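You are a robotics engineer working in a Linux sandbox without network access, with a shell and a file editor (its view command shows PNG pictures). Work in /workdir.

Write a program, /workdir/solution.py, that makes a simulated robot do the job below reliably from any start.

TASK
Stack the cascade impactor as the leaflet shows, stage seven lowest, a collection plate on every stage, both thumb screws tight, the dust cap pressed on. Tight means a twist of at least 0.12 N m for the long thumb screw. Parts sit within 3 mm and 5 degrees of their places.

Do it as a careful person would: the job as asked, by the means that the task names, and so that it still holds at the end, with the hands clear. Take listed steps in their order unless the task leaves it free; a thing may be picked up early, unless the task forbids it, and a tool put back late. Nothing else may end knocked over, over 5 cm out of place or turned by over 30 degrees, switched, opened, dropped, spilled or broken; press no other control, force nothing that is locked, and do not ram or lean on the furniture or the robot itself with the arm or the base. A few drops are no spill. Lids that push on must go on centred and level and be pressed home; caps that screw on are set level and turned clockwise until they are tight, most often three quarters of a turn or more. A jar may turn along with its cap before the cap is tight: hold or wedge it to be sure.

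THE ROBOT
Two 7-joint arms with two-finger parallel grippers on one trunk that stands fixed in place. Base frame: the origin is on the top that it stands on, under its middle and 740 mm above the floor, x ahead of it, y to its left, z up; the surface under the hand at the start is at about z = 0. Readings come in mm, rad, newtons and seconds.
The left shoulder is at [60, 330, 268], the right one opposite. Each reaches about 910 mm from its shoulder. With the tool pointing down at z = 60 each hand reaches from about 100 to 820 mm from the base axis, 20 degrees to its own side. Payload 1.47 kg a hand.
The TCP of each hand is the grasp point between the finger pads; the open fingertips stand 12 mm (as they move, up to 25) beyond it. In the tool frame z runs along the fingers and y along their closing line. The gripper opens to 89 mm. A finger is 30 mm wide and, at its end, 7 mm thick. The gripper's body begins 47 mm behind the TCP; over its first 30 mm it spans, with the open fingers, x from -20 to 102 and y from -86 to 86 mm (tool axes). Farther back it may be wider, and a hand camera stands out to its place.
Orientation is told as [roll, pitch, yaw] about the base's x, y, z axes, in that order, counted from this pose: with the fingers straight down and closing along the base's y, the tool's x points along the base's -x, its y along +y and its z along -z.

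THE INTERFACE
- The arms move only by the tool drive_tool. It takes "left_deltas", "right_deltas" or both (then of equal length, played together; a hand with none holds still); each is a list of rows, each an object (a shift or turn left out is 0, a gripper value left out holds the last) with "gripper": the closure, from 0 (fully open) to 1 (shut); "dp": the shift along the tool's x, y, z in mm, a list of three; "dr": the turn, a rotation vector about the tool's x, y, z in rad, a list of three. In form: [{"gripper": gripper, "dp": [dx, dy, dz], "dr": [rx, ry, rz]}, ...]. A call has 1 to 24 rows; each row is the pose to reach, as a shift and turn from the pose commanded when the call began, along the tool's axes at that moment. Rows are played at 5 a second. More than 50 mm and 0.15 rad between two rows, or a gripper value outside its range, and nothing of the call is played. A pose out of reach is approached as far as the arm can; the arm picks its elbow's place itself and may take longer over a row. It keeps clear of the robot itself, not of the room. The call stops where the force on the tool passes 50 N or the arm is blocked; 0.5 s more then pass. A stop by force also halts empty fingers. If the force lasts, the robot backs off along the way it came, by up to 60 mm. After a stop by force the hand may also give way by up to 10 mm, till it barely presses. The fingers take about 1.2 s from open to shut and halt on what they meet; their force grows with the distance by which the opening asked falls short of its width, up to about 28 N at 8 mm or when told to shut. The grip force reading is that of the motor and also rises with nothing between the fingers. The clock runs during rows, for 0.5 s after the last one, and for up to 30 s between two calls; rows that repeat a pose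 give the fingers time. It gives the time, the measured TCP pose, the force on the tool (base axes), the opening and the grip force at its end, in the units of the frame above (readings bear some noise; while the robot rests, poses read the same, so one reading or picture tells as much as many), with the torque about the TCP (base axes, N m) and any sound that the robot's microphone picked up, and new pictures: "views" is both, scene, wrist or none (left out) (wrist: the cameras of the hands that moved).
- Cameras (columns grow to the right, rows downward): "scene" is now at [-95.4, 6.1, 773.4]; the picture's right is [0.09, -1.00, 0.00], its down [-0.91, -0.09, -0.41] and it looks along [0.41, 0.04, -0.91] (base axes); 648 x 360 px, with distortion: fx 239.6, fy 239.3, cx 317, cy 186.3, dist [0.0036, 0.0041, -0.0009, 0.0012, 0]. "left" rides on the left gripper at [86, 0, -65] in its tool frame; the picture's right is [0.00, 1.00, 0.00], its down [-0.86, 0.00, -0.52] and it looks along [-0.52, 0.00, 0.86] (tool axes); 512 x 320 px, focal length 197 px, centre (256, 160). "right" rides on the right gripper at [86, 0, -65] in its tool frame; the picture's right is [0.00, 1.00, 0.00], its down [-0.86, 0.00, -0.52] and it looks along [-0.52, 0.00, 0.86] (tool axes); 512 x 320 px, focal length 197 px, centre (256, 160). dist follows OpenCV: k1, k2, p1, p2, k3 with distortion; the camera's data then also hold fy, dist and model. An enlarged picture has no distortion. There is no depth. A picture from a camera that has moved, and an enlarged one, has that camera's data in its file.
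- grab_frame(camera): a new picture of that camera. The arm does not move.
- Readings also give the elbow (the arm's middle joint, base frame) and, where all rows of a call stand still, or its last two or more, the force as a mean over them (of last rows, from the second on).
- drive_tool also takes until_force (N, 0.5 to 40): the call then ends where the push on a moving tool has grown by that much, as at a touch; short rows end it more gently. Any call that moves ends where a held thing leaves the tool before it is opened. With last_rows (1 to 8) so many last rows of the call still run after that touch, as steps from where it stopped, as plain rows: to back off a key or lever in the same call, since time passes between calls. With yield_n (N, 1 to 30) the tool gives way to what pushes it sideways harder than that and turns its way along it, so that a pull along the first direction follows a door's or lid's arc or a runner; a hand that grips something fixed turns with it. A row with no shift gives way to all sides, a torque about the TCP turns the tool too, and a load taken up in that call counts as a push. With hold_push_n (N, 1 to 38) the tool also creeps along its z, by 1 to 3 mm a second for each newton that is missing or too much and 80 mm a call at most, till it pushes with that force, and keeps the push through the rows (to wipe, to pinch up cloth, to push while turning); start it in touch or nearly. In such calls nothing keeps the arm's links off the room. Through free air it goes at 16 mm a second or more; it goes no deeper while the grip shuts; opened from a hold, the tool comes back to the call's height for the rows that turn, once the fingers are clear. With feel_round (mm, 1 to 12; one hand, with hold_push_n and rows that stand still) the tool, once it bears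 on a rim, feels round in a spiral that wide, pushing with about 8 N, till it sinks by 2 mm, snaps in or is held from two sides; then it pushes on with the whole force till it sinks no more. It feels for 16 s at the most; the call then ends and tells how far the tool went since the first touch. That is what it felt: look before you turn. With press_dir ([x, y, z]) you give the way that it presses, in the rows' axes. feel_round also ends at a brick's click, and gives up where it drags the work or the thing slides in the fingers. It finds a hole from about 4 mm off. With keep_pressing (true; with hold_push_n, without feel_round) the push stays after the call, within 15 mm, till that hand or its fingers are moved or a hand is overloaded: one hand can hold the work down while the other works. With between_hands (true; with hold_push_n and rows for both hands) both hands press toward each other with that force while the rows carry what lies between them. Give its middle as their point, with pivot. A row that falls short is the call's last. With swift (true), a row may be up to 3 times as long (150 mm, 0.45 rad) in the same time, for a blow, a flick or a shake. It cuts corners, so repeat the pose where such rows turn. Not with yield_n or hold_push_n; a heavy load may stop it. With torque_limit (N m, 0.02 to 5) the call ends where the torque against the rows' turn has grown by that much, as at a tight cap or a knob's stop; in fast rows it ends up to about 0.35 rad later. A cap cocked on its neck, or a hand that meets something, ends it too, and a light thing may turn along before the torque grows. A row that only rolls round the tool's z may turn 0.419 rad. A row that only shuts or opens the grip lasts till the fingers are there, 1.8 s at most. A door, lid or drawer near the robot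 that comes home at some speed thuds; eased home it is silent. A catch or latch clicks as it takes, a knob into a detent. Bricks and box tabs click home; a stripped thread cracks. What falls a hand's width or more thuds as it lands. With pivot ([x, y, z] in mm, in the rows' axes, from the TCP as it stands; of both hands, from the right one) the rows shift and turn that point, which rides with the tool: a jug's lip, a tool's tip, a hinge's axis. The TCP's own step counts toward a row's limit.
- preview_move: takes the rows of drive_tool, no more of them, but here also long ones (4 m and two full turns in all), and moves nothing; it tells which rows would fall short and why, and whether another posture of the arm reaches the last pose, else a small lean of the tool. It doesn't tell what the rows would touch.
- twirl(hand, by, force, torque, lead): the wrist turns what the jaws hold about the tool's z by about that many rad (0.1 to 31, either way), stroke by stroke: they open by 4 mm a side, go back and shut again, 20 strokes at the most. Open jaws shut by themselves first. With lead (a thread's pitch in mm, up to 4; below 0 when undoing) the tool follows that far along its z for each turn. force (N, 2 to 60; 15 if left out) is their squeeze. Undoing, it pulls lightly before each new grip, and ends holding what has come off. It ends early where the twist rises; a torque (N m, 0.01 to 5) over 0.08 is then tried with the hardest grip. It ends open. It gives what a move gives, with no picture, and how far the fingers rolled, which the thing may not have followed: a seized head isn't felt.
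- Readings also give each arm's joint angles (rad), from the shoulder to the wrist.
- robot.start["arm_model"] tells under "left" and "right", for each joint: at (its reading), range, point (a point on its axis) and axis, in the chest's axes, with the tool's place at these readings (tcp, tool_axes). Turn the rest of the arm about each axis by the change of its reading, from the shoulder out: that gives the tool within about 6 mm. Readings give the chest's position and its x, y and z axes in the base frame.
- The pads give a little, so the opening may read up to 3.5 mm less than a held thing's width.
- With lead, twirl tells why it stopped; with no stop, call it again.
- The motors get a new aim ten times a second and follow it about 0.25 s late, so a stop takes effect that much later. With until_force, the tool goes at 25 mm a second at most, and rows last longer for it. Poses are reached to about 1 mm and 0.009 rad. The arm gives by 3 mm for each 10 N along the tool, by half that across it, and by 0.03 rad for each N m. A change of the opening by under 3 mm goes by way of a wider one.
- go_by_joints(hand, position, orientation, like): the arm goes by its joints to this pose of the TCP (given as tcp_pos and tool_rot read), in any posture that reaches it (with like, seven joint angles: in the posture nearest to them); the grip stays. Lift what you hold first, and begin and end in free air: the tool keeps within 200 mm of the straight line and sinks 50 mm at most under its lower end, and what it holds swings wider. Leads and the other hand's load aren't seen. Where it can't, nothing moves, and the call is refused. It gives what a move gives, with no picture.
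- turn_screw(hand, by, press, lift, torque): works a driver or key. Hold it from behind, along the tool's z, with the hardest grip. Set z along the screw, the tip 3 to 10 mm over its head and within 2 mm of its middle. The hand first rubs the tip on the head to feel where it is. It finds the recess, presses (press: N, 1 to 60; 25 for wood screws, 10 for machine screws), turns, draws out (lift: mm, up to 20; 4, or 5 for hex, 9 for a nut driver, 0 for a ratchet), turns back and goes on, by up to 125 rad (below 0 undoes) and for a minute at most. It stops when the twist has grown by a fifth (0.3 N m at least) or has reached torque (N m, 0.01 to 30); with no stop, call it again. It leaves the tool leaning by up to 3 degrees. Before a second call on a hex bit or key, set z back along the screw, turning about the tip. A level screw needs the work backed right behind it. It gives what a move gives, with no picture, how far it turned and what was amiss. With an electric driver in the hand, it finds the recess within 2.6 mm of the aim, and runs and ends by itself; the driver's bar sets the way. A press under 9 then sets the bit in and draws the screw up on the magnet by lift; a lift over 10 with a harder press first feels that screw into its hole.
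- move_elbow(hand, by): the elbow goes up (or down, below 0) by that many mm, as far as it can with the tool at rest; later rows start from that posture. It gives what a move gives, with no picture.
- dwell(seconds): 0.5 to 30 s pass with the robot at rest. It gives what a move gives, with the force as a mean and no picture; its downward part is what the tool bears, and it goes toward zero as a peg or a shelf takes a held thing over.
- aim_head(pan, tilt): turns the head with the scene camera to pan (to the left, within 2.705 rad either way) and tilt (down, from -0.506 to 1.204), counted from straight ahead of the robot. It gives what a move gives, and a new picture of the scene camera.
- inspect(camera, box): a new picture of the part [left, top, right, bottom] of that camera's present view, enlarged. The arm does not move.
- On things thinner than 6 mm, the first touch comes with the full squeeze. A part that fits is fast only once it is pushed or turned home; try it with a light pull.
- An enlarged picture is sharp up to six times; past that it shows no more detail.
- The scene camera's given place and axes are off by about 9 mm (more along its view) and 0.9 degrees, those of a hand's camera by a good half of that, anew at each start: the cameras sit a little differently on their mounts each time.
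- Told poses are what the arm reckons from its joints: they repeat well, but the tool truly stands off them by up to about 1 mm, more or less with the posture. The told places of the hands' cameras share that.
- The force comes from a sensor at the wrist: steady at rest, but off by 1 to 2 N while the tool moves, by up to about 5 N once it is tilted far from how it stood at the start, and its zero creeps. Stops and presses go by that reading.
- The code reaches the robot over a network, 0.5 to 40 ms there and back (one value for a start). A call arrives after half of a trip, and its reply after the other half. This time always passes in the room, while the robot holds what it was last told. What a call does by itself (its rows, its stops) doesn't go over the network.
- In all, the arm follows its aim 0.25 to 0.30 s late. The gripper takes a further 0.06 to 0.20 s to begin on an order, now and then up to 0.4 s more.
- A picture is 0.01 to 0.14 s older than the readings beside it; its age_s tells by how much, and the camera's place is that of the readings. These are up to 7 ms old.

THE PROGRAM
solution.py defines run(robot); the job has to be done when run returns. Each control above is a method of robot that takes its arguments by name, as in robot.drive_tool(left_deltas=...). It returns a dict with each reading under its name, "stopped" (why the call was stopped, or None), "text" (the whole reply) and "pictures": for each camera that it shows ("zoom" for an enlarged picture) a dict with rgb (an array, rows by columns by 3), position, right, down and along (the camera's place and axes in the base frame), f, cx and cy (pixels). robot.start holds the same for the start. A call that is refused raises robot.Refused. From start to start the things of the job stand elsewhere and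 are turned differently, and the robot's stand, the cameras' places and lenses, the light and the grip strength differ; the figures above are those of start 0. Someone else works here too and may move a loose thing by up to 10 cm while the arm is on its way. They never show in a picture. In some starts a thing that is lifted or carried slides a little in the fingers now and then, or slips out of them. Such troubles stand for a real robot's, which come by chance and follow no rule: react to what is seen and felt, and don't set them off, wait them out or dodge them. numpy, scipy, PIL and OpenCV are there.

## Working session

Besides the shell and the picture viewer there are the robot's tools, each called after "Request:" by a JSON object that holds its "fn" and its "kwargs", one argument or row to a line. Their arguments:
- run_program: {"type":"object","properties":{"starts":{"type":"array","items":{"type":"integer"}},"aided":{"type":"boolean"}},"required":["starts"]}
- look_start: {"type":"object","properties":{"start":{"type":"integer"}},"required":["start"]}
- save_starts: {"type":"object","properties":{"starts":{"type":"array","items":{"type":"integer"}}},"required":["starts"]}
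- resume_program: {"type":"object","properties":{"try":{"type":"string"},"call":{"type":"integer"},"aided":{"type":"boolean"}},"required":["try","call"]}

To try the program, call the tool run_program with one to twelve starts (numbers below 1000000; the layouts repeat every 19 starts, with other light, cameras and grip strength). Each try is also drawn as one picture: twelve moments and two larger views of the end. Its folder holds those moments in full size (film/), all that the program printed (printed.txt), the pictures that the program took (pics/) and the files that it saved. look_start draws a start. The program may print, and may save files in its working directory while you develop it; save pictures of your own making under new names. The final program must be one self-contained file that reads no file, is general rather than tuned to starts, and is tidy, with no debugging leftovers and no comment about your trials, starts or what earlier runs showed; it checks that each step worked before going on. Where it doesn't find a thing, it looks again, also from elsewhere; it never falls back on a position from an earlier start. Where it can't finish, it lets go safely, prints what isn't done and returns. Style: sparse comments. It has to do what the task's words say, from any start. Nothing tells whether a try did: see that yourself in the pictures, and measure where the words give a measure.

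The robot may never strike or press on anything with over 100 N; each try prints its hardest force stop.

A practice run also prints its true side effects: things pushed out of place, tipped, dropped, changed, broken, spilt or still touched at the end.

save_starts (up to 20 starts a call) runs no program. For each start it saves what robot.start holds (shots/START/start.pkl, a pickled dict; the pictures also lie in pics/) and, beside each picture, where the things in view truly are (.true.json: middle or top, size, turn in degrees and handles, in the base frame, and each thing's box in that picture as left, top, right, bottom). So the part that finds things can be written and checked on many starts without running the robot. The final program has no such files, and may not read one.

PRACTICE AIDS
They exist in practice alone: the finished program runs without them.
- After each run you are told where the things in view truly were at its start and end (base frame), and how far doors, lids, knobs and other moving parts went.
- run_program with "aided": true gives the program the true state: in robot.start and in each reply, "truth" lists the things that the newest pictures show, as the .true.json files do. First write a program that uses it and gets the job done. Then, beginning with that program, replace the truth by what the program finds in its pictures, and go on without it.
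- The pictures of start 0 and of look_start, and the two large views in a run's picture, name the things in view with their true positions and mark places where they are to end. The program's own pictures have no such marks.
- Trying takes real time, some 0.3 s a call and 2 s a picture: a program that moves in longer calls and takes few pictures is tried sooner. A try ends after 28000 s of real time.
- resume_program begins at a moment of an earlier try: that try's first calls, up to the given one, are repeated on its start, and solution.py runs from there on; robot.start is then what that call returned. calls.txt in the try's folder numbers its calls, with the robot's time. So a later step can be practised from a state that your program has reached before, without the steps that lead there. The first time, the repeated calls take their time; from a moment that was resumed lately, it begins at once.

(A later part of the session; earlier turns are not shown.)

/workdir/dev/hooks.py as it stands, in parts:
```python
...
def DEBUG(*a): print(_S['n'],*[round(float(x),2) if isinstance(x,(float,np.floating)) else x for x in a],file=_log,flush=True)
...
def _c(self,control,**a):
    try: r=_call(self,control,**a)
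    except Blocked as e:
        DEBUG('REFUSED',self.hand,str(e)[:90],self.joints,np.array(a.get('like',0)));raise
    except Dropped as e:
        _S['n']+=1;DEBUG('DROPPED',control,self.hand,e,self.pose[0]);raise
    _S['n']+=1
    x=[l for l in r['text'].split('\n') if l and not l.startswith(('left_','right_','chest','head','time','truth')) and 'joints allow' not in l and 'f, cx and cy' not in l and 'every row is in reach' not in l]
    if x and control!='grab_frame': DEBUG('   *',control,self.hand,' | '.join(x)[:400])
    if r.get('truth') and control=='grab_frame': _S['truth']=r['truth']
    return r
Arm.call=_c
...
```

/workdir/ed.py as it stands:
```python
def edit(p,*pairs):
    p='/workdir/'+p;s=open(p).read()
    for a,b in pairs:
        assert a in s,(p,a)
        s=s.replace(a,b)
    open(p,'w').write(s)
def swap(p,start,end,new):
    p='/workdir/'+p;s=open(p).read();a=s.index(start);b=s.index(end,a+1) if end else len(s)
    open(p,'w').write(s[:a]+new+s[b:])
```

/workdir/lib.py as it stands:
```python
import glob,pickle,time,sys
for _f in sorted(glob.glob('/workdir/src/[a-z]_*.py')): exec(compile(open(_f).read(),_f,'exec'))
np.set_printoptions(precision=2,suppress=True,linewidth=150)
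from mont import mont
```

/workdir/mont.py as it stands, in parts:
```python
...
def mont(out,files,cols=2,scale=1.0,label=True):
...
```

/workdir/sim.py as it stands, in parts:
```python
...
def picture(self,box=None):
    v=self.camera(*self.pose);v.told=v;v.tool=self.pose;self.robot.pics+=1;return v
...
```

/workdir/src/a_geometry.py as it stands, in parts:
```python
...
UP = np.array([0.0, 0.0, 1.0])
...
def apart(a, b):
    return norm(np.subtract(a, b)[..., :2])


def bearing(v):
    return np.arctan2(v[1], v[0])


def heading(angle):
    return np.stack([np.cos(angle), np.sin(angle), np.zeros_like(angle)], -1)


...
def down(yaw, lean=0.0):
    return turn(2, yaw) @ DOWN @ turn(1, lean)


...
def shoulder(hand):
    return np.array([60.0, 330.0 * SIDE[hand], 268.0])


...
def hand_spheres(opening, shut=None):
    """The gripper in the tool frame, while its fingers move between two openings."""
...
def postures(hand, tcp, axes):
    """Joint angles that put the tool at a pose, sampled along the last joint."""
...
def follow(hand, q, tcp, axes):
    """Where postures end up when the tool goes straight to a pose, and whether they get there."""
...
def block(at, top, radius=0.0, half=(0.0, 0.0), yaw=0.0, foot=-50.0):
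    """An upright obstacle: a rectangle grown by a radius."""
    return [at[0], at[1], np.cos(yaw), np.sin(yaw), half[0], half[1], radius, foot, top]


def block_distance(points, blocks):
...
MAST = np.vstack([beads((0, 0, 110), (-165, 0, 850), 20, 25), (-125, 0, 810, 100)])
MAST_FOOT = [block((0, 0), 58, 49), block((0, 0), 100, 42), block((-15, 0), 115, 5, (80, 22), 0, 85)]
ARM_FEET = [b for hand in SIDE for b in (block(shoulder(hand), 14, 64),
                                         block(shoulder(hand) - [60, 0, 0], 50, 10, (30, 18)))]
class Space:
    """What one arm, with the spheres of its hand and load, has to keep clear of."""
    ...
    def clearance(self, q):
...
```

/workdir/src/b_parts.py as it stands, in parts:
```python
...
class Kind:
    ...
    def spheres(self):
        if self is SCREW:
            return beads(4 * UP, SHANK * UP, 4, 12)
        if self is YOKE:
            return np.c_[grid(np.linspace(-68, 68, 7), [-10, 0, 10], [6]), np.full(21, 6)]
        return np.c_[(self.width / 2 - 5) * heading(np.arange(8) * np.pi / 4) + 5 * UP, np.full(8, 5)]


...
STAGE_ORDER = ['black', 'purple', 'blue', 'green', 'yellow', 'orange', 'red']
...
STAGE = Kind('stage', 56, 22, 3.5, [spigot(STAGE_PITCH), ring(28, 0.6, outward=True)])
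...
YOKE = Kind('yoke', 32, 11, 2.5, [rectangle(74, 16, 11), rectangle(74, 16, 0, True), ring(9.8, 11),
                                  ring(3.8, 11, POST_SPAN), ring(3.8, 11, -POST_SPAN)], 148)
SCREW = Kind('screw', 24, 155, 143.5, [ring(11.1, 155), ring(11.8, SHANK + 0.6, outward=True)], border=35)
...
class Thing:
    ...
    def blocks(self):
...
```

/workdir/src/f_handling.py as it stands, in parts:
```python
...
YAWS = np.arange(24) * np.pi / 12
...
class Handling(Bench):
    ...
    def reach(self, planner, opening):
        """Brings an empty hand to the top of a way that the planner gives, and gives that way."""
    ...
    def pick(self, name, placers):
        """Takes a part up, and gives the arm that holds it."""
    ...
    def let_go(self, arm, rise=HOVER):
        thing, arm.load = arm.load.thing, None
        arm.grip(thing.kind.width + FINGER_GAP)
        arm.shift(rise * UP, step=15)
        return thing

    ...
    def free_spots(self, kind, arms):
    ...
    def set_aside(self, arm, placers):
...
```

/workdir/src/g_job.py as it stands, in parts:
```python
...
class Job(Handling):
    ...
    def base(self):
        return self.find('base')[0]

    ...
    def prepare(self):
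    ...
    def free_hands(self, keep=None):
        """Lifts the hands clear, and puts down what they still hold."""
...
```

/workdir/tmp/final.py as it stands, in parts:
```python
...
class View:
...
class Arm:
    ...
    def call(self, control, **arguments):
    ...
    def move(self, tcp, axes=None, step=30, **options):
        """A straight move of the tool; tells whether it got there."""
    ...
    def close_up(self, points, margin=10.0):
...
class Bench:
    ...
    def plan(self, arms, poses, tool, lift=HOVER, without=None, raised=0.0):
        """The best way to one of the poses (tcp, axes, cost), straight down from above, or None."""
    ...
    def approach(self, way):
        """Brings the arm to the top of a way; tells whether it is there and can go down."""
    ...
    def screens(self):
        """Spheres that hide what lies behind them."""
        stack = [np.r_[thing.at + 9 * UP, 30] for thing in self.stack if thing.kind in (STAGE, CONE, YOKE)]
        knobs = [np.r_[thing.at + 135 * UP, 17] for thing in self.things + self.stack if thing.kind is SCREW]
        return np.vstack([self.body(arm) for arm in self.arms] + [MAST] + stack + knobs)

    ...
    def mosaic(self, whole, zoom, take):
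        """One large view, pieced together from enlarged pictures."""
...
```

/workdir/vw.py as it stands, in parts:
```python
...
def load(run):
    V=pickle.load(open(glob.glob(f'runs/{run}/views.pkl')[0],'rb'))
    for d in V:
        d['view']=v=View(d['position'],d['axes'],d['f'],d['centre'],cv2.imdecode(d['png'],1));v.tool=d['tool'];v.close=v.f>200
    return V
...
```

```bash
cd /workdir && cat runs/030_start210/pics/$(ls runs/030_start210/pics | grep right.json | sed -n 3p); ls shots | head; cat shots/0/pics/000_scene.true.json | head -80
```

```text
{"position": [224.5, 95.7, 395.4], "right": [0.9328, -0.3606, 0.0018], "down": [-0.3098, -0.7988, 0.5157], "along": [-0.1845, -0.4816, -0.8567], "f": 197.2, "cx": 256.0, "cy": 160.0, "age_s": 0.032}0
1
10
1008
11
12
13
14
15
16
{"time_s": 0.0, "things": [{"name": "impactor base", "centre": [274.0, 152.0, 38.0], "size": [170.0, 95.0, 75.0], "yaw": -141.0, "tilt": 0, "foot_top_z": [0.0, 75.0], "box": [260, 152, 306, 202]}, {"name": "backup filter", "centre": [224.0, -42.0, 5.0], "size": [39.0, 39.0, 10.0], "yaw": 58.0, "tilt": 0, "foot_top_z": [0.0, 10.0], "box": [331, 188, 343, 200]}, {"name": "black jet stage", "centre": [424.0, 207.0, 11.0], "size": [56.0, 56.0, 22.0], "yaw": 10.0, "tilt": 0, "foot_top_z": [0.0, 22.0], "box": [267, 132, 282, 147]}, {"name": "collection plate", "centre": [45.0, 236.0, 5.0], "size": [39.0, 39.0, 10.0], "yaw": 32.0, "tilt": 0, "foot_top_z": [0.0, 10.0], "box": [240, 232, 253, 244]}, {"name": "purple jet stage", "centre": [387.0, 61.0, 11.0], "size": [56.0, 56.0, 22.0], "yaw": -44.0, "tilt": 0, "foot_top_z": [0.0, 22.0], "box": [304, 143, 319, 158]}, {"name": "collection plate", "centre": [138.0, -143.0, 5.0], "size": [39.0, 39.0, 10.0], "yaw": 95.0, "tilt": 0, "foot_top_z": [0.0, 10.0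], "box": [360, 214, 373, 226]}, {"name": "blue jet stage", "centre": [429.0, 472.0, 11.0], "size": [56.0, 56.0, 22.0], "yaw": 144.0, "tilt": 0, "foot_top_z": [0.0, 22.0], "box": [198, 126, 214, 141]}, {"name": "collection plate", "centre": [254.0, 285.0, 5.0], "size": [39.0, 39.0, 10.0], "yaw": 144.0, "tilt": 0, "foot_top_z": [0.0, 10.0], "box": [239, 172, 251, 184]}, {"name": "green jet stage", "centre": [350.0, -39.0, 11.0], "size": [56.0, 56.0, 22.0], "yaw": -2.0, "tilt": 0, "foot_top_z": [0.0, 22.0], "box": [330, 153, 346, 169]}, {"name": "collection plate", "centre": [110.0, 0.0, 5.0], "size": [39.0, 39.0, 10.0], "yaw": -145.0, "tilt": 0, "foot_top_z": [0.0, 10.0], "box": [316, 219, 328, 228]}, {"name": "yellow jet stage", "centre": [675.0, 303.0, 11.0], "size": [56.0, 56.0, 22.0], "yaw": 86.0, "tilt": 0, "foot_top_z": [0.0, 22.0], "box": [254, 82, 268, 95]}, {"name": "collection plate", "centre": [95.0, 183.0, 5.0], "size": [39.0, 39.0, 10.0], "yaw": -157.0, "tilt": 0, "foot_top_z": [0.0, 10.0], "box": [259, 218, 272, 230]}, {"name": "orange jet stage", "centre": [597.0, 479.0, 11.0], "size": [56.0, 56.0, 22.0], "yaw": 103.0, "tilt": 0, "foot_top_z": [0.0, 22.0], "box": [209, 93, 223, 107]}, {"name": "collection plate", "centre": [63.0, -68.0, 5.0], "size": [39.0, 39.0, 10.0], "yaw": -26.0, "tilt": 0, "foot_top_z": [0.0, 10.0], "box": [336, 234, 348, 247]}, {"name": "red jet stage", "centre": [598.0, 233.0, 11.0], "size": [56.0, 56.0, 22.0], "yaw": -133.0, "tilt": 0, "foot_top_z": [0.0, 22.0], "box": [268, 97, 282, 110]}, {"name": "collection plate", "centre": [139.0, 75.0, 5.0], "size": [39.0, 39.0, 10.0], "yaw": -140.0, "tilt": 0, "foot_top_z": [0.0, 10.0], "box": [295, 208, 306, 220]}]}
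```

```bash
cd /workdir && cat mont.py; cat dev/lookup.py | head -30; cat dev/shape.py | head -30; ls runs/030_start210/pics | grep png | awk -F_ '$1>=149 && $1<200' | tr '\n' ' '; echo; ls runs/030_start217/pics | grep png | awk -F_ '$1>=680 && $1<730' | tr '\n' ' '; sed -n 676,692p runs/030_start217/calls.txt
```

```text
import sys,cv2,numpy as np
def mont(out,files,cols=2,scale=1.0,label=True):
    ims=[cv2.imread(f) if isinstance(f,str) else f for f in files]
    ims=[cv2.resize(i,None,fx=scale,fy=scale,interpolation=cv2.INTER_CUBIC if scale>1 else cv2.INTER_AREA) for i in ims]
    h=max(i.shape[0] for i in ims); w=max(i.shape[1] for i in ims)
    rows=(len(ims)+cols-1)//cols
    M=np.zeros((rows*h,cols*w,3),np.uint8)
    for k,i in enumerate(ims):
        if label and isinstance(files[k],str): cv2.putText(i,files[k].split('/')[-1][:-4],(3,14),0,.45,(0,255,255),1)
        M[k//cols*h:k//cols*h+i.shape[0],k%cols*w:k%cols*w+i.shape[1]]=i
    cv2.imwrite(out,M)
if __name__=='__main__':
    mont(sys.argv[1],sys.argv[4:],int(sys.argv[2]),float(sys.argv[3]))
def run(robot):
    j=Job(robot)
    for arm in j.arms:
        azimuth = bearing(arm.pose[0] - shoulder(arm.hand)) * joint_signs(arm.hand)[0]
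    P=[]
    for pan,tilt in ((-1.0,0.1),(0.0,0.1),(1.0,0.1),(2.4,0.2),(-2.4,0.2)):
        r=j.call('aim_head',pan=pan,tilt=tilt);P.append(r['pictures']['scene'])
    import pickle;pickle.dump(P,open('up.pkl','wb'))
def run(robot):
    import pickle
    j=Job(robot);L,R=j.arms;out=[]
    for arm in j.arms:
        azimuth = bearing(arm.pose[0] - shoulder(arm.hand)) * joint_signs(arm.hand)[0]
        arm.jump(np.array([azimuth, -0.6, 0, 1.9, 0, 1.84, arm.joints[6]]))
        arm.jump(PARKED + azimuth * np.eye(7)[0])
    R.jump(PARKED-.5*np.eye(7)[0])
    j.call('aim_head',pan=0,tilt=0.6)
    ax=down(0,0.6);Q=postures('left',np.array([330.,0,400]),ax);L.jump(Q[np.argmin(awkwardness(Q))])
    def shot():
        r=j.call('grab_frame',camera='scene');v=View.of(r['pictures']['scene']);c=v.pixels(L.pose[0]-70*L.pose[1][:,2])
        r=j.call('inspect',camera='scene',box=np.r_[c-[108,60],c+[108,60]].astype(int).tolist());out.append((r['pictures']['zoom'],L.pose,L.opening))
    for o in (89,67,43,24):
        L.grip(o);shot()
    L.grip(43);L.roll(-np.sign(L.joints[6])*joint_signs('left')[6]*np.pi/2,43);shot()
    pickle.dump(out,open('shape.pkl','wb'))
155_zoom.png 160_right.png 161_zoom.png 177_left.png 178_zoom.png 179_zoom.png 183_right.png 184_zoom.png 185_zoom.png 186_zoom.png 187_zoom.png 190_right.png 191_zoom.png 192_zoom.png 193_zoom.png 194_zoom.png 197_scene.png 198_zoom.png 199_zoom.png 
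685_right.png 686_zoom.png 695_right.png 696_zoom.png 709_left.png 710_zoom.png 719_zoom.png 720_zoom.png 676 966.4 s drive_tool
677 966.4 s inspect
678 968.6 s drive_tool
679 970.6 s go_by_joints
680 970.6 s preview_move
681 970.6 s grab_frame
682 972.6 s inspect
683 972.7 s preview_move
684 973.5 s drive_tool
685 974.8 s drive_tool
686 977.2 s drive_tool
687 978.8 s drive_tool
688 982.3 s drive_tool
689 984.3 s dwell
690 985.5 s drive_tool
691 987.4 s drive_tool
692 989.3 s go_by_joints
```

```bash
cd /workdir && P=runs/030_start210/pics; Q=runs/030_start217/pics; ls $Q | grep png | awk -F_ '$1>=720 && $1<760' | tr '\n' ' '; python3 mont.py tmp/m.png 3 1 $P/177_left.png $P/183_right.png $P/190_right.png $P/184_zoom.png $P/185_zoom.png $P/186_zoom.png $(ls $Q/*left.png $Q/*right.png | awk -F'[/_]' '$5>=735' | sort | head -6)
```

```text
720_zoom.png 733_zoom.png 737_left.png 738_zoom.png 750_left.png 751_zoom.png 752_zoom.png 754_left.png 755_zoom.png 756_zoom.png 757_zoom.png 758_zoom.png 
```

View /workdir/tmp/m.png

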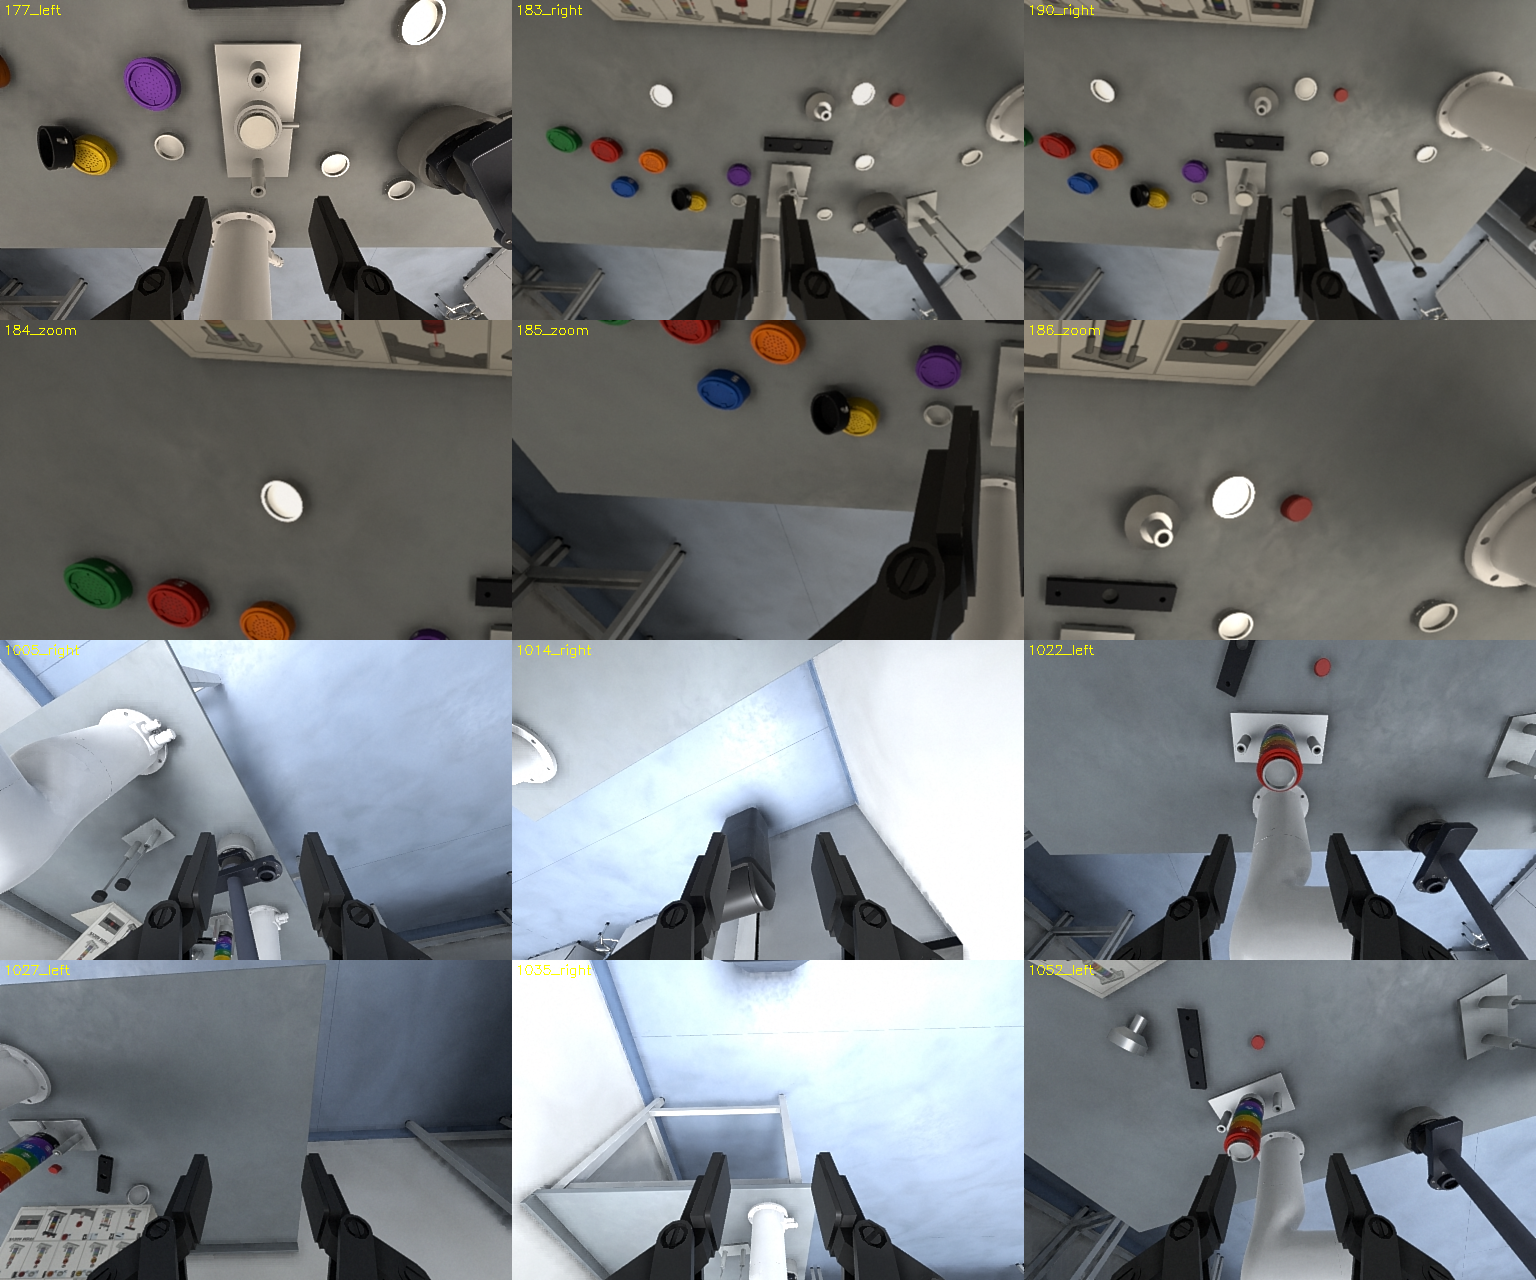

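```bash
cd /workdir && cat build.py && cat > dev/toss.py <<'E'
def toss(j,name,lean0,lean1,height,onto=None,rng=None):
    global RELAY_COST
    RELAY_COST=5
    arm=j.pick(name,{(a,lean0):0 for a in j.arms});kind=arm.load.thing.kind
    waist=arm.load.at+arm.load.axes[:,2]*(kind.bite+4)
    if onto:
        c=[t for t in j.things if t.kind.name==onto and 250<apart(t.at,shoulder(arm.hand))<560 and apart(t.at,j.base.at)>130 and not t.relayed]
        t=c[rng.integers(len(c))];t.relayed=True
        a=np.arange(12)*np.pi/6;spots=t.at+(t.kind.width/2+rng.uniform(3,10))*heading(a)
        spots=spots[np.argsort(-block_distance(spots,j.blocks(t)))]
    else:
        spots=j.free_spots(YOKE if kind is SCREW else STAGE,[arm])
    for spot in spots:
        out=bearing(spot-shoulder(arm.hand))+np.pi
        for tw in (0,.5,-.5,1,-1,1.6,-1.6):
            ax=down(out+tw,min(lean1,.7));ax1=down(out+tw,lean1)
            way=j.plan([arm],[(spot+max(height+30,150)*UP-ax@waist,ax,0)],arm.spheres(),0)
            if not way: continue
            tcp=spot+height*UP-ax1@waist
            q,ok=follow(arm.hand,way.postures,tcp,ax1);q,ok=follow(arm.hand,q,tcp,ax1)
            if ok[0] and Space(arm.hand,hand_spheres(kind.width),j.blocks(),MAST).clearance(q)[0]>2 and j.approach(way):
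                arm.move(np.r_[tcp[:2],way.tcp[2]],ax1);arm.move(tcp,step=10,until_force=8)
                th=j.let_go(arm,130);arm.move(arm.aim[0],ax)
                r=arm.call('grab_frame',camera=arm.hand)
                c=[t for t in r['truth'] if all(w in t['name'] for w in name.split()) and 'stand' not in t['name']]
                if c:
                    t=min(c,key=lambda t:apart(t['centre'],spot));DEBUG('TOSSED',t);print(t['name'],t['centre'],t['yaw'],t['tilt'],t['foot_top_z'])
                    spot=np.array(t['centre'])
                j.fixtures=j.fixtures+[block(spot,40 if kind is not SCREW else 24,25 if kind is not SCREW else 70)]
                return name,spot
    j.set_aside(arm,{})
def run(robot):
    j=Job(robot);D=[];rng=np.random.default_rng(int(abs(robot.start['left_tcp_pos'][0])*10))
    try:
        j.prepare();T=[]
        cs=[c+' stage' for c in rng.permutation(STAGE_ORDER)]
        jobs=[(cs[0],-.4,1.17,31),(cs[1],-.4,1.6,75),('plate',-.4,1.17,24),('plate',-.4,1.6,75),('cone',-.4,1.2,45),
              ('cap',-.4,*[(1.17,25),(1.6,75)][rng.integers(2)]),('filter',-.4,1.6,75),('screw',0,1.2,90),(cs[2],0,0,45,'stage'),('plate',0,0,40,'stage')]
        for a in jobs:
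            try: T.append(toss(j,*a,rng=rng))
            except Exception as e: print(a[0],repr(e)[:80]);j.free_hands()
        for name,spot in filter(None,T):
            try:
                d=dict(name=name,views=[],truth=[]);D.append(d)
                p=spot*[1,1,0]+rng.normal(0,35,3)*[1,1,0]+260*UP
                arm=j.reach(lambda:j.plan(j.arms,[(p,down(y),0) for y in YAWS[::2]],hand_spheres(89),0),89).arm
                def keep(v): return dict(position=v.position,axes=v.axes,f=v.f,centre=v.centre,png=cv2.imencode('.png',np.clip(v.rgb,0,255).astype(np.uint8))[1])
                d['wide']=keep(j.mosaic(arm.picture(),2,arm.picture));d['truth']=_S['truth'];d['spot']=spot;d['screens']=j.screens();d['fixtures']=j.fixtures[:9]
                t=min([t for t in d['truth'] if all(w in t['name'] for w in name.split()) and 'stand' not in t['name']],key=lambda t:apart(t['centre'],spot));d['true']=t;c=np.array(t['centre'])
                out=bearing(c-shoulder(arm.hand))+np.pi
                for tw in (-1.7,0,1.7):
                    way=j.plan([arm],[(c+150*UP,down(out+tw),0)],arm.spheres(),0)
                    if way and j.approach(way): d['views'].append(keep(arm.close_up(c,95 if name=='screw' else 45)))
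            except Exception as e: print(name,repr(e)[:80])
    except Exception: print(traceback.format_exc()[-500:])
    pickle.dump(D,open('toss.pkl','wb'))
E
python3 build.py dev/hooks.py dev/toss.py
```

```text
import sys,glob,base64,zlib
parts=sorted(glob.glob('/workdir/src/[a-z]_*.py'))
s=''.join(open(p).read().rstrip('\n')+'\n' for p in parts)
for extra in sys.argv[1:]:
    if extra.endswith('.pkl'): s+='\nimport base64,zlib\nSTATE=pickle.loads(zlib.decompress(base64.b64decode(%r)))\n'%base64.b64encode(zlib.compress(open(extra,'rb').read()))
    else: s+='\n\n'+open(extra).read()
open('/workdir/solution.py','w').write(s)
compile(s,'solution.py','exec')
print(len(s.split('\n')),'lines')
2136 lines
```

Request:
{"fn": "run_program", "kwargs": {
  "starts": [209,211,214,215,219,220],
  "aided": true
}}

```text
start 209: the program ran to its end; ended at 421 s after 326 calls; force stops 0; side effects: none; picture: runs/031_start209/film.png
truly, at the start (base frame, mm): impactor base middle [274.0, 152.0, 38.0], turned -141.0 degrees; backup filter middle [224.0, -42.0, 5.0], turned 58.0 degrees; black jet stage middle [424.0, 207.0, 11.0], turned 10.0 degrees; collection plate middle [45.0, 236.0, 5.0], turned 32.0 degrees; purple jet stage middle [387.0, 61.0, 11.0], turned -44.0 degrees; collection plate middle [138.0, -143.0, 5.0], turned 95.0 degrees; blue jet stage middle [429.0, 472.0, 11.0], turned 144.0 degrees; collection plate middle [254.0, 285.0, 5.0], turned 144.0 degrees; green jet stage middle [350.0, -39.0, 11.0], turned -2.0 degrees; collection plate middle [110.0, 0.0, 5.0], turned -145.0 degrees; yellow jet stage middle [675.0, 303.0, 11.0], turned 86.0 degrees; collection plate middle [95.0, 183.0, 5.0], turned -157.0 degrees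; orange jet stage middle [597.0, 479.0, 11.0], turned 103.0 degrees; collection plate middle [63.0, -68.0, 5.0], turned -26.0 degrees; red jet stage middle [598.0, 233.0, 11.0], turned -133.0 degrees; collection plate middle [139.0, 75.0, 5.0], turned -140.0 degrees
truly, at the end (base frame, mm): impactor base middle [274.0, 152.0, 38.0], turned -141.0 degrees; backup filter middle [256.0, -25.0, 5.0], turned 43.0 degrees; black jet stage middle [424.0, 207.0, 11.0], turned 10.0 degrees; collection plate middle [45.0, 236.0, 5.0], turned 32.0 degrees; purple jet stage middle [348.0, -17.0, 24.0], turned -49.0 degrees; collection plate middle [196.0, -111.0, 5.0], turned 65.0 degrees; blue jet stage middle [473.0, 478.0, 11.0], turned 159.0 degrees; collection plate middle [388.0, 70.0, 5.0], turned 144.0 degrees; green jet stage middle [350.0, -40.0, 11.0], turned -1.0 degrees; collection plate middle [110.0, 0.0, 5.0], turned -145.0 degrees; yellow jet stage middle [675.0, 303.0, 11.0], turned 86.0 degrees; collection plate middle [95.0, 183.0, 5.0], turned -157.0 degrees; orange jet stage middle [597.0, 479.0, 11.0], turned 103.0 degrees; collection plate middle [63.0, -68.0, 5.0], turned -26.0 degrees; red jet stage middle [580.0, 321.0, 11.0], turned -166.0 degrees; collection plate middle [139.0, 75.0, 5.0], turned -140.0 degrees
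purple jet stage [348.0, -17.0, 24.0] -49.0 33 [-6.0, 54.0]
plate ValueError('high <= 0')
cone ValueError('min() iterable argument is empty')
screw ValueError('min() iterable argument is empty')

start 211: the program ran to its end; ended at 407 s after 309 calls; force stops 0; side effects: none; picture: runs/031_start211/film.png
truly, at the start (base frame, mm): impactor base middle [367.0, 368.0, 38.0], turned 48.0 degrees; backup filter middle [224.0, 282.0, 5.0], turned 170.0 degrees; black jet stage middle [570.0, 269.0, 11.0], turned -119.0 degrees; purple jet stage middle [341.0, 513.0, 11.0], turned 13.0 degrees; collection plate middle [134.0, 229.0, 5.0], turned -121.0 degrees; blue jet stage middle [378.0, 620.0, 11.0], turned -7.0 degrees; collection plate middle [271.0, 58.0, 5.0], turned -2.0 degrees; green jet stage middle [475.0, 290.0, 11.0], turned -128.0 degrees; collection plate middle [488.0, 202.0, 5.0], turned 42.0 degrees; yellow jet stage middle [577.0, 471.0, 11.0], turned -150.0 degrees; collection plate middle [32.0, -127.0, 5.0], turned 3.0 degrees; orange jet stage middle [622.0, 555.0, 11.0], turned -21.0 degrees; collection plate middle [435.0, 115.0, 5.0], turned 177.0 degrees; red jet stage middle [733.0, 387.0, 11.0], turned -37.0 degrees; collection plate middle [113.0, -147.0, 5.0], turned -61.0 degrees; inlet cone middle [514.0, 533.0, 31.0], turned -136.0 degrees
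truly, at the end (base frame, mm): impactor base middle [367.0, 368.0, 38.0], turned 48.0 degrees; backup filter middle [243.0, 59.0, 5.0], turned 171.0 degrees; black jet stage middle [579.0, 322.0, 11.0], turned 167.0 degrees; collection plate middle [394.0, 655.0, 16.0], turned -153.0 degrees; purple jet stage middle [341.0, 513.0, 11.0], turned 13.0 degrees; collection plate middle [134.0, 229.0, 5.0], turned -121.0 degrees; blue jet stage middle [378.0, 620.0, 11.0], turned -7.0 degrees; collection plate middle [316.0, 70.0, 5.0], turned 13.0 degrees; green jet stage middle [495.0, 286.0, 11.0], turned -98.0 degrees; collection plate middle [488.0, 202.0, 5.0], turned 42.0 degrees; yellow jet stage middle [321.0, 520.0, 25.0], turned -167.0 degrees; collection plate middle [32.0, -127.0, 5.0], turned 3.0 degrees; orange jet stage middle [622.0, 555.0, 11.0], turned -21.0 degrees; collection plate middle [435.0, 115.0, 5.0], turned 177.0 degrees; red jet stage middle [733.0, 387.0, 11.0], turned -37.0 degrees; collection plate middle [113.0, -147.0, 5.0], turned -61.0 degrees
yellow jet stage [321.0, 520.0, 25.0] -167.0 34 [-6.0, 55.0]
collection plate [394.0, 655.0, 16.0] -153.0 40 [-6.0, 37.0]
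cone ValueError('min() iterable argument is empty')
screw ValueError('min() iterable argument is empty')

start 214: the program ran to its end; ended at 433 s after 303 calls; force stops 0; side effects: none; picture: runs/031_start214/film.png
truly, at the start (base frame, mm): impactor base middle [202.0, -53.0, 38.0], turned -93.0 degrees; backup filter middle [380.0, -108.0, 5.0], turned -163.0 degrees; black jet stage middle [295.0, 215.0, 11.0], turned 28.0 degrees; collection plate middle [94.0, -209.0, 5.0], turned 149.0 degrees; purple jet stage middle [196.0, 253.0, 11.0], turned -74.0 degrees; blue jet stage middle [171.0, 390.0, 11.0], turned 21.0 degrees; collection plate middle [358.0, -351.0, 5.0], turned -127.0 degrees; green jet stage middle [418.0, 103.0, 11.0], turned 90.0 degrees; collection plate middle [212.0, -252.0, 5.0], turned -108.0 degrees; yellow jet stage middle [91.0, 147.0, 11.0], turned -155.0 degrees; collection plate middle [58.0, -122.0, 5.0], turned -96.0 degrees; orange jet stage middle [384.0, 280.0, 11.0], turned 87.0 degrees; collection plate middle [254.0, -394.0, 5.0], turned 167.0 degrees; red jet stage middle [225.0, 100.0, 11.0], turned -80.0 degrees; collection plate middle [190.0, -331.0, 5.0], turned 3.0 degrees; inlet cone middle [503.0, 130.0, 31.0], turned 43.0 degrees
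truly, at the end (base frame, mm): impactor base middle [202.0, -53.0, 38.0], turned -93.0 degrees; backup filter middle [353.0, -99.0, 5.0], turned -133.0 degrees; black jet stage middle [295.0, 215.0, 11.0], turned 28.0 degrees; collection plate middle [94.0, -209.0, 5.0], turned 149.0 degrees; purple jet stage middle [184.0, 190.0, 11.0], turned -59.0 degrees; collection plate middle [202.0, -578.0, 5.0], turned 97.0 degrees; blue jet stage middle [171.0, 390.0, 11.0], turned 21.0 degrees; collection plate middle [358.0, -351.0, 5.0], turned -127.0 degrees; green jet stage middle [203.0, 100.0, 24.0], turned 72.0 degrees; collection plate middle [349.0, -186.0, 5.0], turned -108.0 degrees; yellow jet stage middle [436.0, 202.0, 11.0], turned -110.0 degrees; collection plate middle [385.0, 318.0, 16.0], turned 7.0 degrees; orange jet stage middle [384.0, 280.0, 11.0], turned 87.0 degrees; collection plate middle [254.0, -394.0, 5.0], turned 167.0 degrees; red jet stage middle [225.0, 100.0, 11.0], turned -80.0 degrees; collection plate middle [190.0, -331.0, 5.0], turned 3.0 degrees
plate Dropped('the plate has slipped out')
cone Dropped('the cone has slipped out')
screw Blocked('no hand gets at the screw')
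green jet stage [203.0, 100.0, 24.0] 72.0 33 [-5.0, 54.0]
collection plate [385.0, 318.0, 16.0] 7.0 40 [-2.0, 34.0]

start 215: the program ran to its end; ended at 441 s after 315 calls; force stops 0; side effects: none; picture: runs/031_start215/film.png
truly, at the start (base frame, mm): impactor base middle [338.0, -305.0, 38.0], turned -51.0 degrees; backup filter middle [677.0, -371.0, 5.0], turned -177.0 degrees; black jet stage middle [199.0, -87.0, 11.0], turned -45.0 degrees; collection plate middle [426.0, -72.0, 5.0], turned -39.0 degrees; purple jet stage middle [200.0, -187.0, 11.0], turned 53.0 degrees; collection plate middle [480.0, -391.0, 5.0], turned 148.0 degrees; blue jet stage middle [185.0, 74.0, 11.0], turned -20.0 degrees; collection plate middle [463.0, -470.0, 5.0], turned 116.0 degrees; green jet stage middle [371.0, -124.0, 11.0], turned -153.0 degrees; collection plate middle [250.0, -472.0, 5.0], turned -98.0 degrees; yellow jet stage middle [0.0, -144.0, 11.0], turned 117.0 degrees; collection plate middle [556.0, -353.0, 5.0], turned -66.0 degrees; orange jet stage middle [106.0, -34.0, 11.0], turned -106.0 degrees; collection plate middle [672.0, -491.0, 5.0], turned 19.0 degrees; red jet stage middle [198.0, -376.0, 11.0], turned -88.0 degrees; collection plate middle [340.0, -514.0, 5.0], turned 172.0 degrees
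truly, at the end (base frame, mm): impactor base middle [338.0, -305.0, 38.0], turned -51.0 degrees; backup filter middle [557.0, -278.0, 5.0], turned -102.0 degrees; black jet stage middle [199.0, -87.0, 11.0], turned -45.0 degrees; collection plate middle [426.0, -72.0, 5.0], turned -39.0 degrees; purple jet stage middle [200.0, -187.0, 11.0], turned 53.0 degrees; collection plate middle [169.0, 130.0, 5.0], turned -120.0 degrees; blue jet stage middle [137.0, 91.0, 11.0], turned 35.0 degrees; collection plate middle [463.0, -470.0, 5.0], turned 116.0 degrees; green jet stage middle [351.0, -111.0, 11.0], turned -123.0 degrees; collection plate middle [250.0, -472.0, 5.0], turned -98.0 degrees; yellow jet stage middle [0.0, -144.0, 11.0], turned 117.0 degrees; collection plate middle [556.0, -353.0, 5.0], turned -66.0 degrees; orange jet stage middle [179.0, -186.0, 24.0], turned -125.0 degrees; collection plate middle [672.0, -491.0, 5.0], turned 19.0 degrees; red jet stage middle [198.0, -376.0, 11.0], turned -88.0 degrees; collection plate middle [340.0, -514.0, 5.0], turned 172.0 degrees
blue stage Dropped('the blue stage has slipped out')
orange jet stage [179.0, -186.0, 24.0] -125.0 34 [-7.0, 55.0]
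collection plate [169.0, 130.0, 5.0] -120.0 0 [0.0, 10.0]
screw ValueError('min() iterable argument is empty')

start 219: the program ran to its end; ended at 445 s after 304 calls; force stops 0; side effects: none; picture: runs/031_start219/film.png
truly, at the start (base frame, mm): impactor base middle [290.0, 271.0, 38.0], turned -108.0 degrees; backup filter middle [345.0, 87.0, 5.0], turned -26.0 degrees; black jet stage middle [688.0, 429.0, 11.0], turned -114.0 degrees; collection plate middle [505.0, 137.0, 5.0], turned 110.0 degrees; purple jet stage middle [325.0, 468.0, 11.0], turned -123.0 degrees; collection plate middle [289.0, 33.0, 5.0], turned -83.0 degrees; blue jet stage middle [518.0, 605.0, 11.0], turned -46.0 degrees; collection plate middle [-138.0, 59.0, 5.0], turned 5.0 degrees; green jet stage middle [550.0, 214.0, 11.0], turned 8.0 degrees; collection plate middle [245.0, 107.0, 5.0], turned 58.0 degrees; yellow jet stage middle [441.0, 524.0, 11.0], turned -35.0 degrees; collection plate middle [403.0, 45.0, 5.0], turned -83.0 degrees; orange jet stage middle [425.0, 377.0, 11.0], turned -76.0 degrees; collection plate middle [44.0, 132.0, 5.0], turned 126.0 degrees; red jet stage middle [525.0, 328.0, 11.0], turned 66.0 degrees; collection plate middle [291.0, -87.0, 5.0], turned -134.0 degrees
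truly, at the end (base frame, mm): impactor base middle [290.0, 271.0, 38.0], turned -108.0 degrees; backup filter middle [125.0, 155.0, 5.0], turned -86.0 degrees; black jet stage middle [688.0, 429.0, 11.0], turned -114.0 degrees; collection plate middle [505.0, 137.0, 5.0], turned 110.0 degrees; purple jet stage middle [325.0, 468.0, 11.0], turned -123.0 degrees; collection plate middle [289.0, 33.0, 5.0], turned -83.0 degrees; blue jet stage middle [520.0, 574.0, 11.0], turned -46.0 degrees; collection plate middle [-138.0, 59.0, 5.0], turned 5.0 degrees; green jet stage middle [508.0, 417.0, 11.0], turned 83.0 degrees; collection plate middle [220.0, -2.0, 5.0], turned 57.0 degrees; yellow jet stage middle [441.0, 524.0, 11.0], turned -35.0 degrees; collection plate middle [403.0, 45.0, 5.0], turned -83.0 degrees; orange jet stage middle [412.0, 536.0, 23.0], turned -65.0 degrees; collection plate middle [44.0, 132.0, 5.0], turned 126.0 degrees; red jet stage middle [525.0, 328.0, 11.0], turned 66.0 degrees; collection plate middle [291.0, -87.0, 5.0], turned -134.0 degrees
orange jet stage [412.0, 536.0, 23.0] -65.0 30 [-6.0, 53.0]
plate ValueError('high <= 0')
cone ValueError('min() iterable argument is empty')
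screw ValueError('min() iterable argument is empty')

start 220: the program ran to its end; ended at 469 s after 334 calls; force stops 0; side effects: none; picture: runs/031_start220/film.png
truly, at the start (base frame, mm): impactor base middle [322.0, 229.0, 38.0], turned -142.0 degrees; backup filter middle [134.0, 264.0, 5.0], turned 131.0 degrees; black jet stage middle [466.0, 532.0, 11.0], turned 74.0 degrees; collection plate middle [85.0, 149.0, 5.0], turned -168.0 degrees; purple jet stage middle [447.0, 420.0, 11.0], turned 39.0 degrees; collection plate middle [243.0, 297.0, 5.0], turned -28.0 degrees; blue jet stage middle [606.0, 255.0, 11.0], turned 163.0 degrees; collection plate middle [286.0, 56.0, 5.0], turned -122.0 degrees; green jet stage middle [474.0, 314.0, 11.0], turned -24.0 degrees; collection plate middle [356.0, -36.0, 5.0], turned -77.0 degrees; yellow jet stage middle [275.0, 391.0, 11.0], turned -127.0 degrees; collection plate middle [390.0, 36.0, 5.0], turned -94.0 degrees; orange jet stage middle [598.0, 491.0, 11.0], turned 7.0 degrees; collection plate middle [-48.0, 103.0, 5.0], turned -128.0 degrees; red jet stage middle [471.0, 121.0, 11.0], turned 117.0 degrees; collection plate middle [218.0, 100.0, 5.0], turned 22.0 degrees
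truly, at the end (base frame, mm): impactor base middle [322.0, 229.0, 38.0], turned -142.0 degrees; backup filter middle [171.0, 95.0, 5.0], turned -86.0 degrees; black jet stage middle [466.0, 532.0, 11.0], turned 74.0 degrees; collection plate middle [85.0, 149.0, 5.0], turned -168.0 degrees; purple jet stage middle [447.0, 420.0, 11.0], turned 39.0 degrees; collection plate middle [243.0, 297.0, 5.0], turned -28.0 degrees; blue jet stage middle [579.0, 309.0, 11.0], turned 118.0 degrees; collection plate middle [286.0, 56.0, 5.0], turned -122.0 degrees; green jet stage middle [568.0, 404.0, 11.0], turned 83.0 degrees; collection plate middle [356.0, -36.0, 5.0], turned -77.0 degrees; yellow jet stage middle [275.0, 391.0, 11.0], turned -127.0 degrees; collection plate middle [390.0, 36.0, 5.0], turned -94.0 degrees; orange jet stage middle [598.0, 491.0, 11.0], turned 7.0 degrees; collection plate middle [-48.0, 103.0, 5.0], turned -128.0 degrees; red jet stage middle [463.0, 399.0, 24.0], turned 138.0 degrees; collection plate middle [256.0, -14.0, 5.0], turned -37.0 degrees
red jet stage [463.0, 399.0, 24.0] 138.0 32 [-3.0, 50.0]
plate ValueError('high <= 0')
cone ValueError('min() iterable argument is empty')
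screw ValueError('min() iterable argument is empty')
```

```bash
cd /workdir && cat > t40.py <<'E'
from lib import *
hand='left'
tool=hand_spheres(56)
sp=Space(hand,tool,MAST_FOOT+ARM_FEET,MAST)
for h in (40,90,160):
  for lean in (-1.2,-.8,-.6,-.5,.7,.85,1.0,1.17,1.35,1.57):
    row=[]
    for r in (250,400,550,700):
        n=0;best=-99
        for y in YAWS:
            ax=down(y,lean);tcp=shoulder(hand)*[1,1,0]+[r,0,h]
            q=postures(hand,tcp,ax)
            if len(q):
                c=sp.clearance(q);best=max(best,c.max());n+=c.max()>2
        row.append(f'{n:2d}/{best:4.0f}')
    low=(tool[:,:3]@ax.T)[:,2]-tool[:,3]
    print(h,lean,*row,'lowest',low.min().round(),low.argmin(),'body',low[:4].round())
E
OMP_NUM_THREADS=1 python3 t40.py
```

```text
40 -1.2  0/ -44  0/ -44  0/ -44  0/ -44 lowest -76.0 0 body [-76. -37.  56.   0.]
40 -0.8  0/   1  0/   1  0/   1  0/   1 lowest -31.0 0 body [-31.  10.  80.  24.]
40 -0.6 23/  24 24/  24 24/  24 13/  24 lowest -25.0 6 body [-8. 32. 86. 33.]
40 -0.5 24/  36 24/  36 24/  36 13/  36 lowest -25.0 6 body [ 4. 42. 87. 37.]
40 0.7 21/  56 24/  56 23/  56 13/  56 lowest -25.0 4 body [92. 92. 24. 29.]
40 0.85 21/  40 24/  40 19/  40 11/  40 lowest -24.0 4 body [94. 87.  8. 22.]
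40 1.0 21/  24 24/  24 17/  24 11/  24 lowest -23.0 4 body [92. 79. -8. 13.]
40 1.17 21/   6 24/   6 17/   6 11/   6 lowest -26.0 2 body [ 87.  68. -26.   2.]
40 1.35  0/ -14  0/ -14  0/ -14  0/ -14 lowest -46.0 2 body [ 78.  53. -46. -10.]
40 1.57  0/ -37  0/ -37  0/ -37  0/ -37 lowest -69.0 2 body [ 63.  31. -69. -26.]
90 -1.2 21/   6 24/   6 17/   6 11/   6 lowest -76.0 0 body [-76. -37.  56.   0.]
90 -0.8 21/  51 24/  51 19/  51 11/  51 lowest -31.0 0 body [-31.  10.  80.  24.]
90 -0.6 24/  74 24/  74 24/  74 13/  74 lowest -25.0 6 body [-8. 32. 86. 33.]
90 -0.5 24/  81 24/  86 24/  86 13/  86 lowest -25.0 6 body [ 4. 42. 87. 37.]
90 0.7 21/  72 24/ 101 21/ 101 13/ 101 lowest -25.0 4 body [92. 92. 24. 29.]
90 0.85 21/  80 24/  90 19/  90 11/  90 lowest -24.0 4 body [94. 87.  8. 22.]
90 1.0 21/  74 24/  74 17/  74 11/  74 lowest -23.0 4 body [92. 79. -8. 13.]
90 1.17 21/  56 24/  56 17/  56 11/  56 lowest -26.0 2 body [ 87.  68. -26.   2.]
90 1.35 21/  36 24/  36 15/  36 11/  36 lowest -46.0 2 body [ 78.  53. -46. -10.]
90 1.57 21/  13 23/  13 15/  13 11/  13 lowest -69.0 2 body [ 63.  31. -69. -26.]
160 -1.2 21/  76 24/  76 17/  76 11/  76 lowest -76.0 0 body [-76. -37.  56.   0.]
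160 -0.8 23/  80 24/ 101 19/ 101 11/ 101 lowest -31.0 0 body [-31.  10.  80.  24.]
160 -0.6 24/  80 24/ 101 24/ 101 13/ 101 lowest -25.0 6 body [-8. 32. 86. 33.]
160 -0.5 24/  81 24/ 101 24/ 101 13/ 101 lowest -25.0 6 body [ 4. 42. 87. 37.]
160 0.7 24/  72 24/ 101 21/ 101 11/ 101 lowest -25.0 4 body [92. 92. 24. 29.]
160 0.85 21/  80 24/ 101 19/ 101 11/ 101 lowest -24.0 4 body [94. 87.  8. 22.]
160 1.0 21/  80 24/ 101 17/ 101 11/ 101 lowest -23.0 4 body [92. 79. -8. 13.]
160 1.17 21/  80 24/ 101 17/ 101 11/ 101 lowest -26.0 2 body [ 87.  68. -26.   2.]
160 1.35 21/  80 23/ 101 15/ 101 11/ 101 lowest -46.0 2 body [ 78.  53. -46. -10.]
160 1.57 21/  80 23/  83 15/  83 11/  83 lowest -69.0 2 body [ 63.  31. -69. -26.]
```

```bash
cd /workdir && cat > td.py <<'E'
from lib import *
def view_of(d,close):
    v=View(d['position'],d['axes'],d['f'],d['centre'],cv2.imdecode(d['png'],1));v.close=close;return v
def tossed(pat='runs/03*/toss.pkl'):
    D=[]
    for f in sorted(glob.glob(pat)):
        for d in pickle.load(open(f,'rb')):
            if 'wide' in d:
                d['run']=f.split('/')[1];d['wide']=view_of(d['wide'],False);d['views']=[view_of(v,True) for v in d['views']];d['k']=len(D);D.append(d)
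    return D
def bgr(v): return v.rgb[...,::-1].astype(np.uint8).copy()
if __name__=='__main__':
    D=tossed();ims=[]
    for d in D:
        t=d.get('true');print(d['k'],d['run'],d['name'],t and (t['centre'],t['tilt']),len(d['views']))
        if d['views'] and (len(sys.argv)<2 or int(sys.argv[1])<=d['k']):
            im=bgr(d['views'][0]);cv2.putText(im,f"{d['k']} {d['name']} {t['tilt']}",(3,25),0,.9,(0,255,255),2);ims.append(im)
    mont('tmp/m.png',ims,7,.5)
E
python3 td.py
```

```text
0 031_start209 cone None 0
1 031_start209 screw None 0
2 031_start209 purple stage ([348.0, -17.0, 24.0], 33) 3
3 031_start211 cone None 0
4 031_start211 screw None 0
5 031_start211 yellow stage ([321.0, 520.0, 25.0], 34) 3
6 031_start211 plate ([394.0, 655.0, 16.0], 40) 3
7 031_start214 green stage ([203.0, 100.0, 24.0], 33) 3
8 031_start214 plate ([385.0, 318.0, 16.0], 40) 3
9 031_start215 cone ([321.0, 10.0, 20.0], 113) 3
10 031_start215 screw None 0
11 031_start215 orange stage ([179.0, -186.0, 24.0], 34) 3
12 031_start215 plate ([169.0, 130.0, 5.0], 0) 3
13 031_start219 cone None 0
14 031_start219 screw None 0
15 031_start219 orange stage ([412.0, 536.0, 23.0], 30) 3
16 031_start220 cone None 0
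17 031_start220 screw None 0
18 031_start220 red stage ([463.0, 399.0, 24.0], 32) 3
```

View /workdir/tmp/m.png

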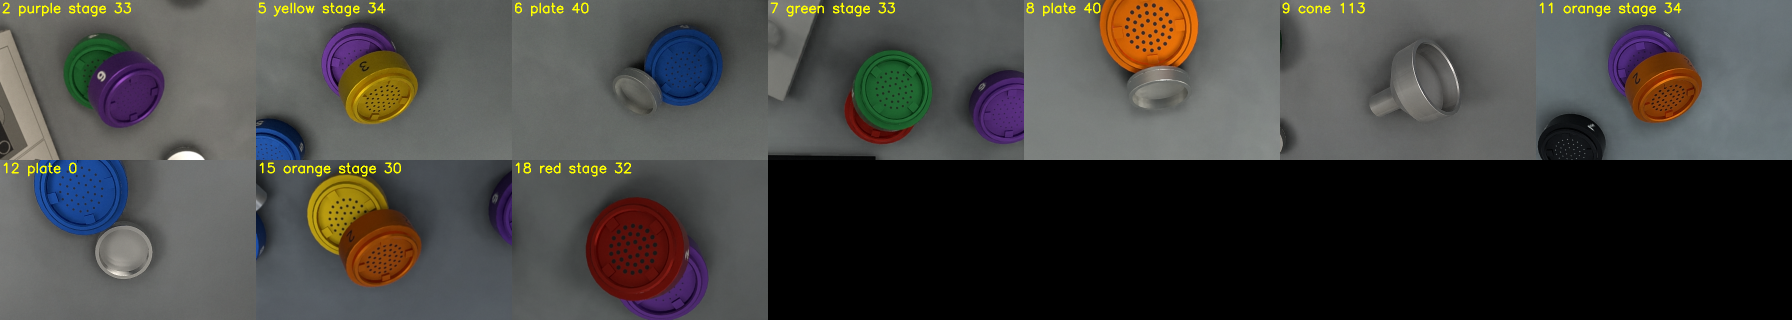

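```bash
cd /workdir && python3 - <<'E'
from ed import *
edit('dev/hooks.py',("    if r.get('truth') and control=='grab_frame': _S['truth']=r['truth']\n","    if r.get('truth') and control=='grab_frame': _S['truth']=list(r['truth'])\n    if r.get('truth') and control=='inspect' and _S['truth'] is not None: _S['truth']=_S['truth']+[t for t in r['truth'] if not any(u['name']==t['name'] and u['centre']==t['centre'] for u in _S['truth'])]\n"))
edit('dev/toss.py',("""jobs=[(cs[0],-.4,1.17,31),(cs[1],-.4,1.6,75),('plate',-.4,1.17,24),('plate',-.4,1.6,75),('cone',-.4,1.2,45),
              ('cap',-.4,*[(1.17,25),(1.6,75)][rng.integers(2)]),('filter',-.4,1.6,75),('screw',0,1.2,90),(cs[2],0,0,45,'stage'),('plate',0,0,40,'stage')]""",
"""jobs=[('screw',0,1.2,90),(cs[0],-.4,1.1,34),(cs[1],-.4,1.75,118),('plate',-.4,1.08,31),('plate',-.4,1.75,118),('cone',-.4,1.2,45),
              ('cap',-.4,*[(1.08,31),(1.75,118)][rng.integers(2)]),('filter',-.4,1.75,118),('black stage' if 'black stage' not in cs[:2] else cs[2],0,0,35,'plate')]"""),
("                r=arm.call('grab_frame',camera=arm.hand)\n                c=[t for t in r['truth']","                arm.move(arm.aim[0]+60*UP,down(out+tw,0));j.mosaic(arm.picture(),2,arm.picture)\n                c=[t for t in _S['truth']"),
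("250<apart(t.at,shoulder(arm.hand))<560","200<apart(t.at,shoulder(arm.hand))<680"))
E
python3 build.py dev/hooks.py dev/toss.py
```

```text
2137 lines
```

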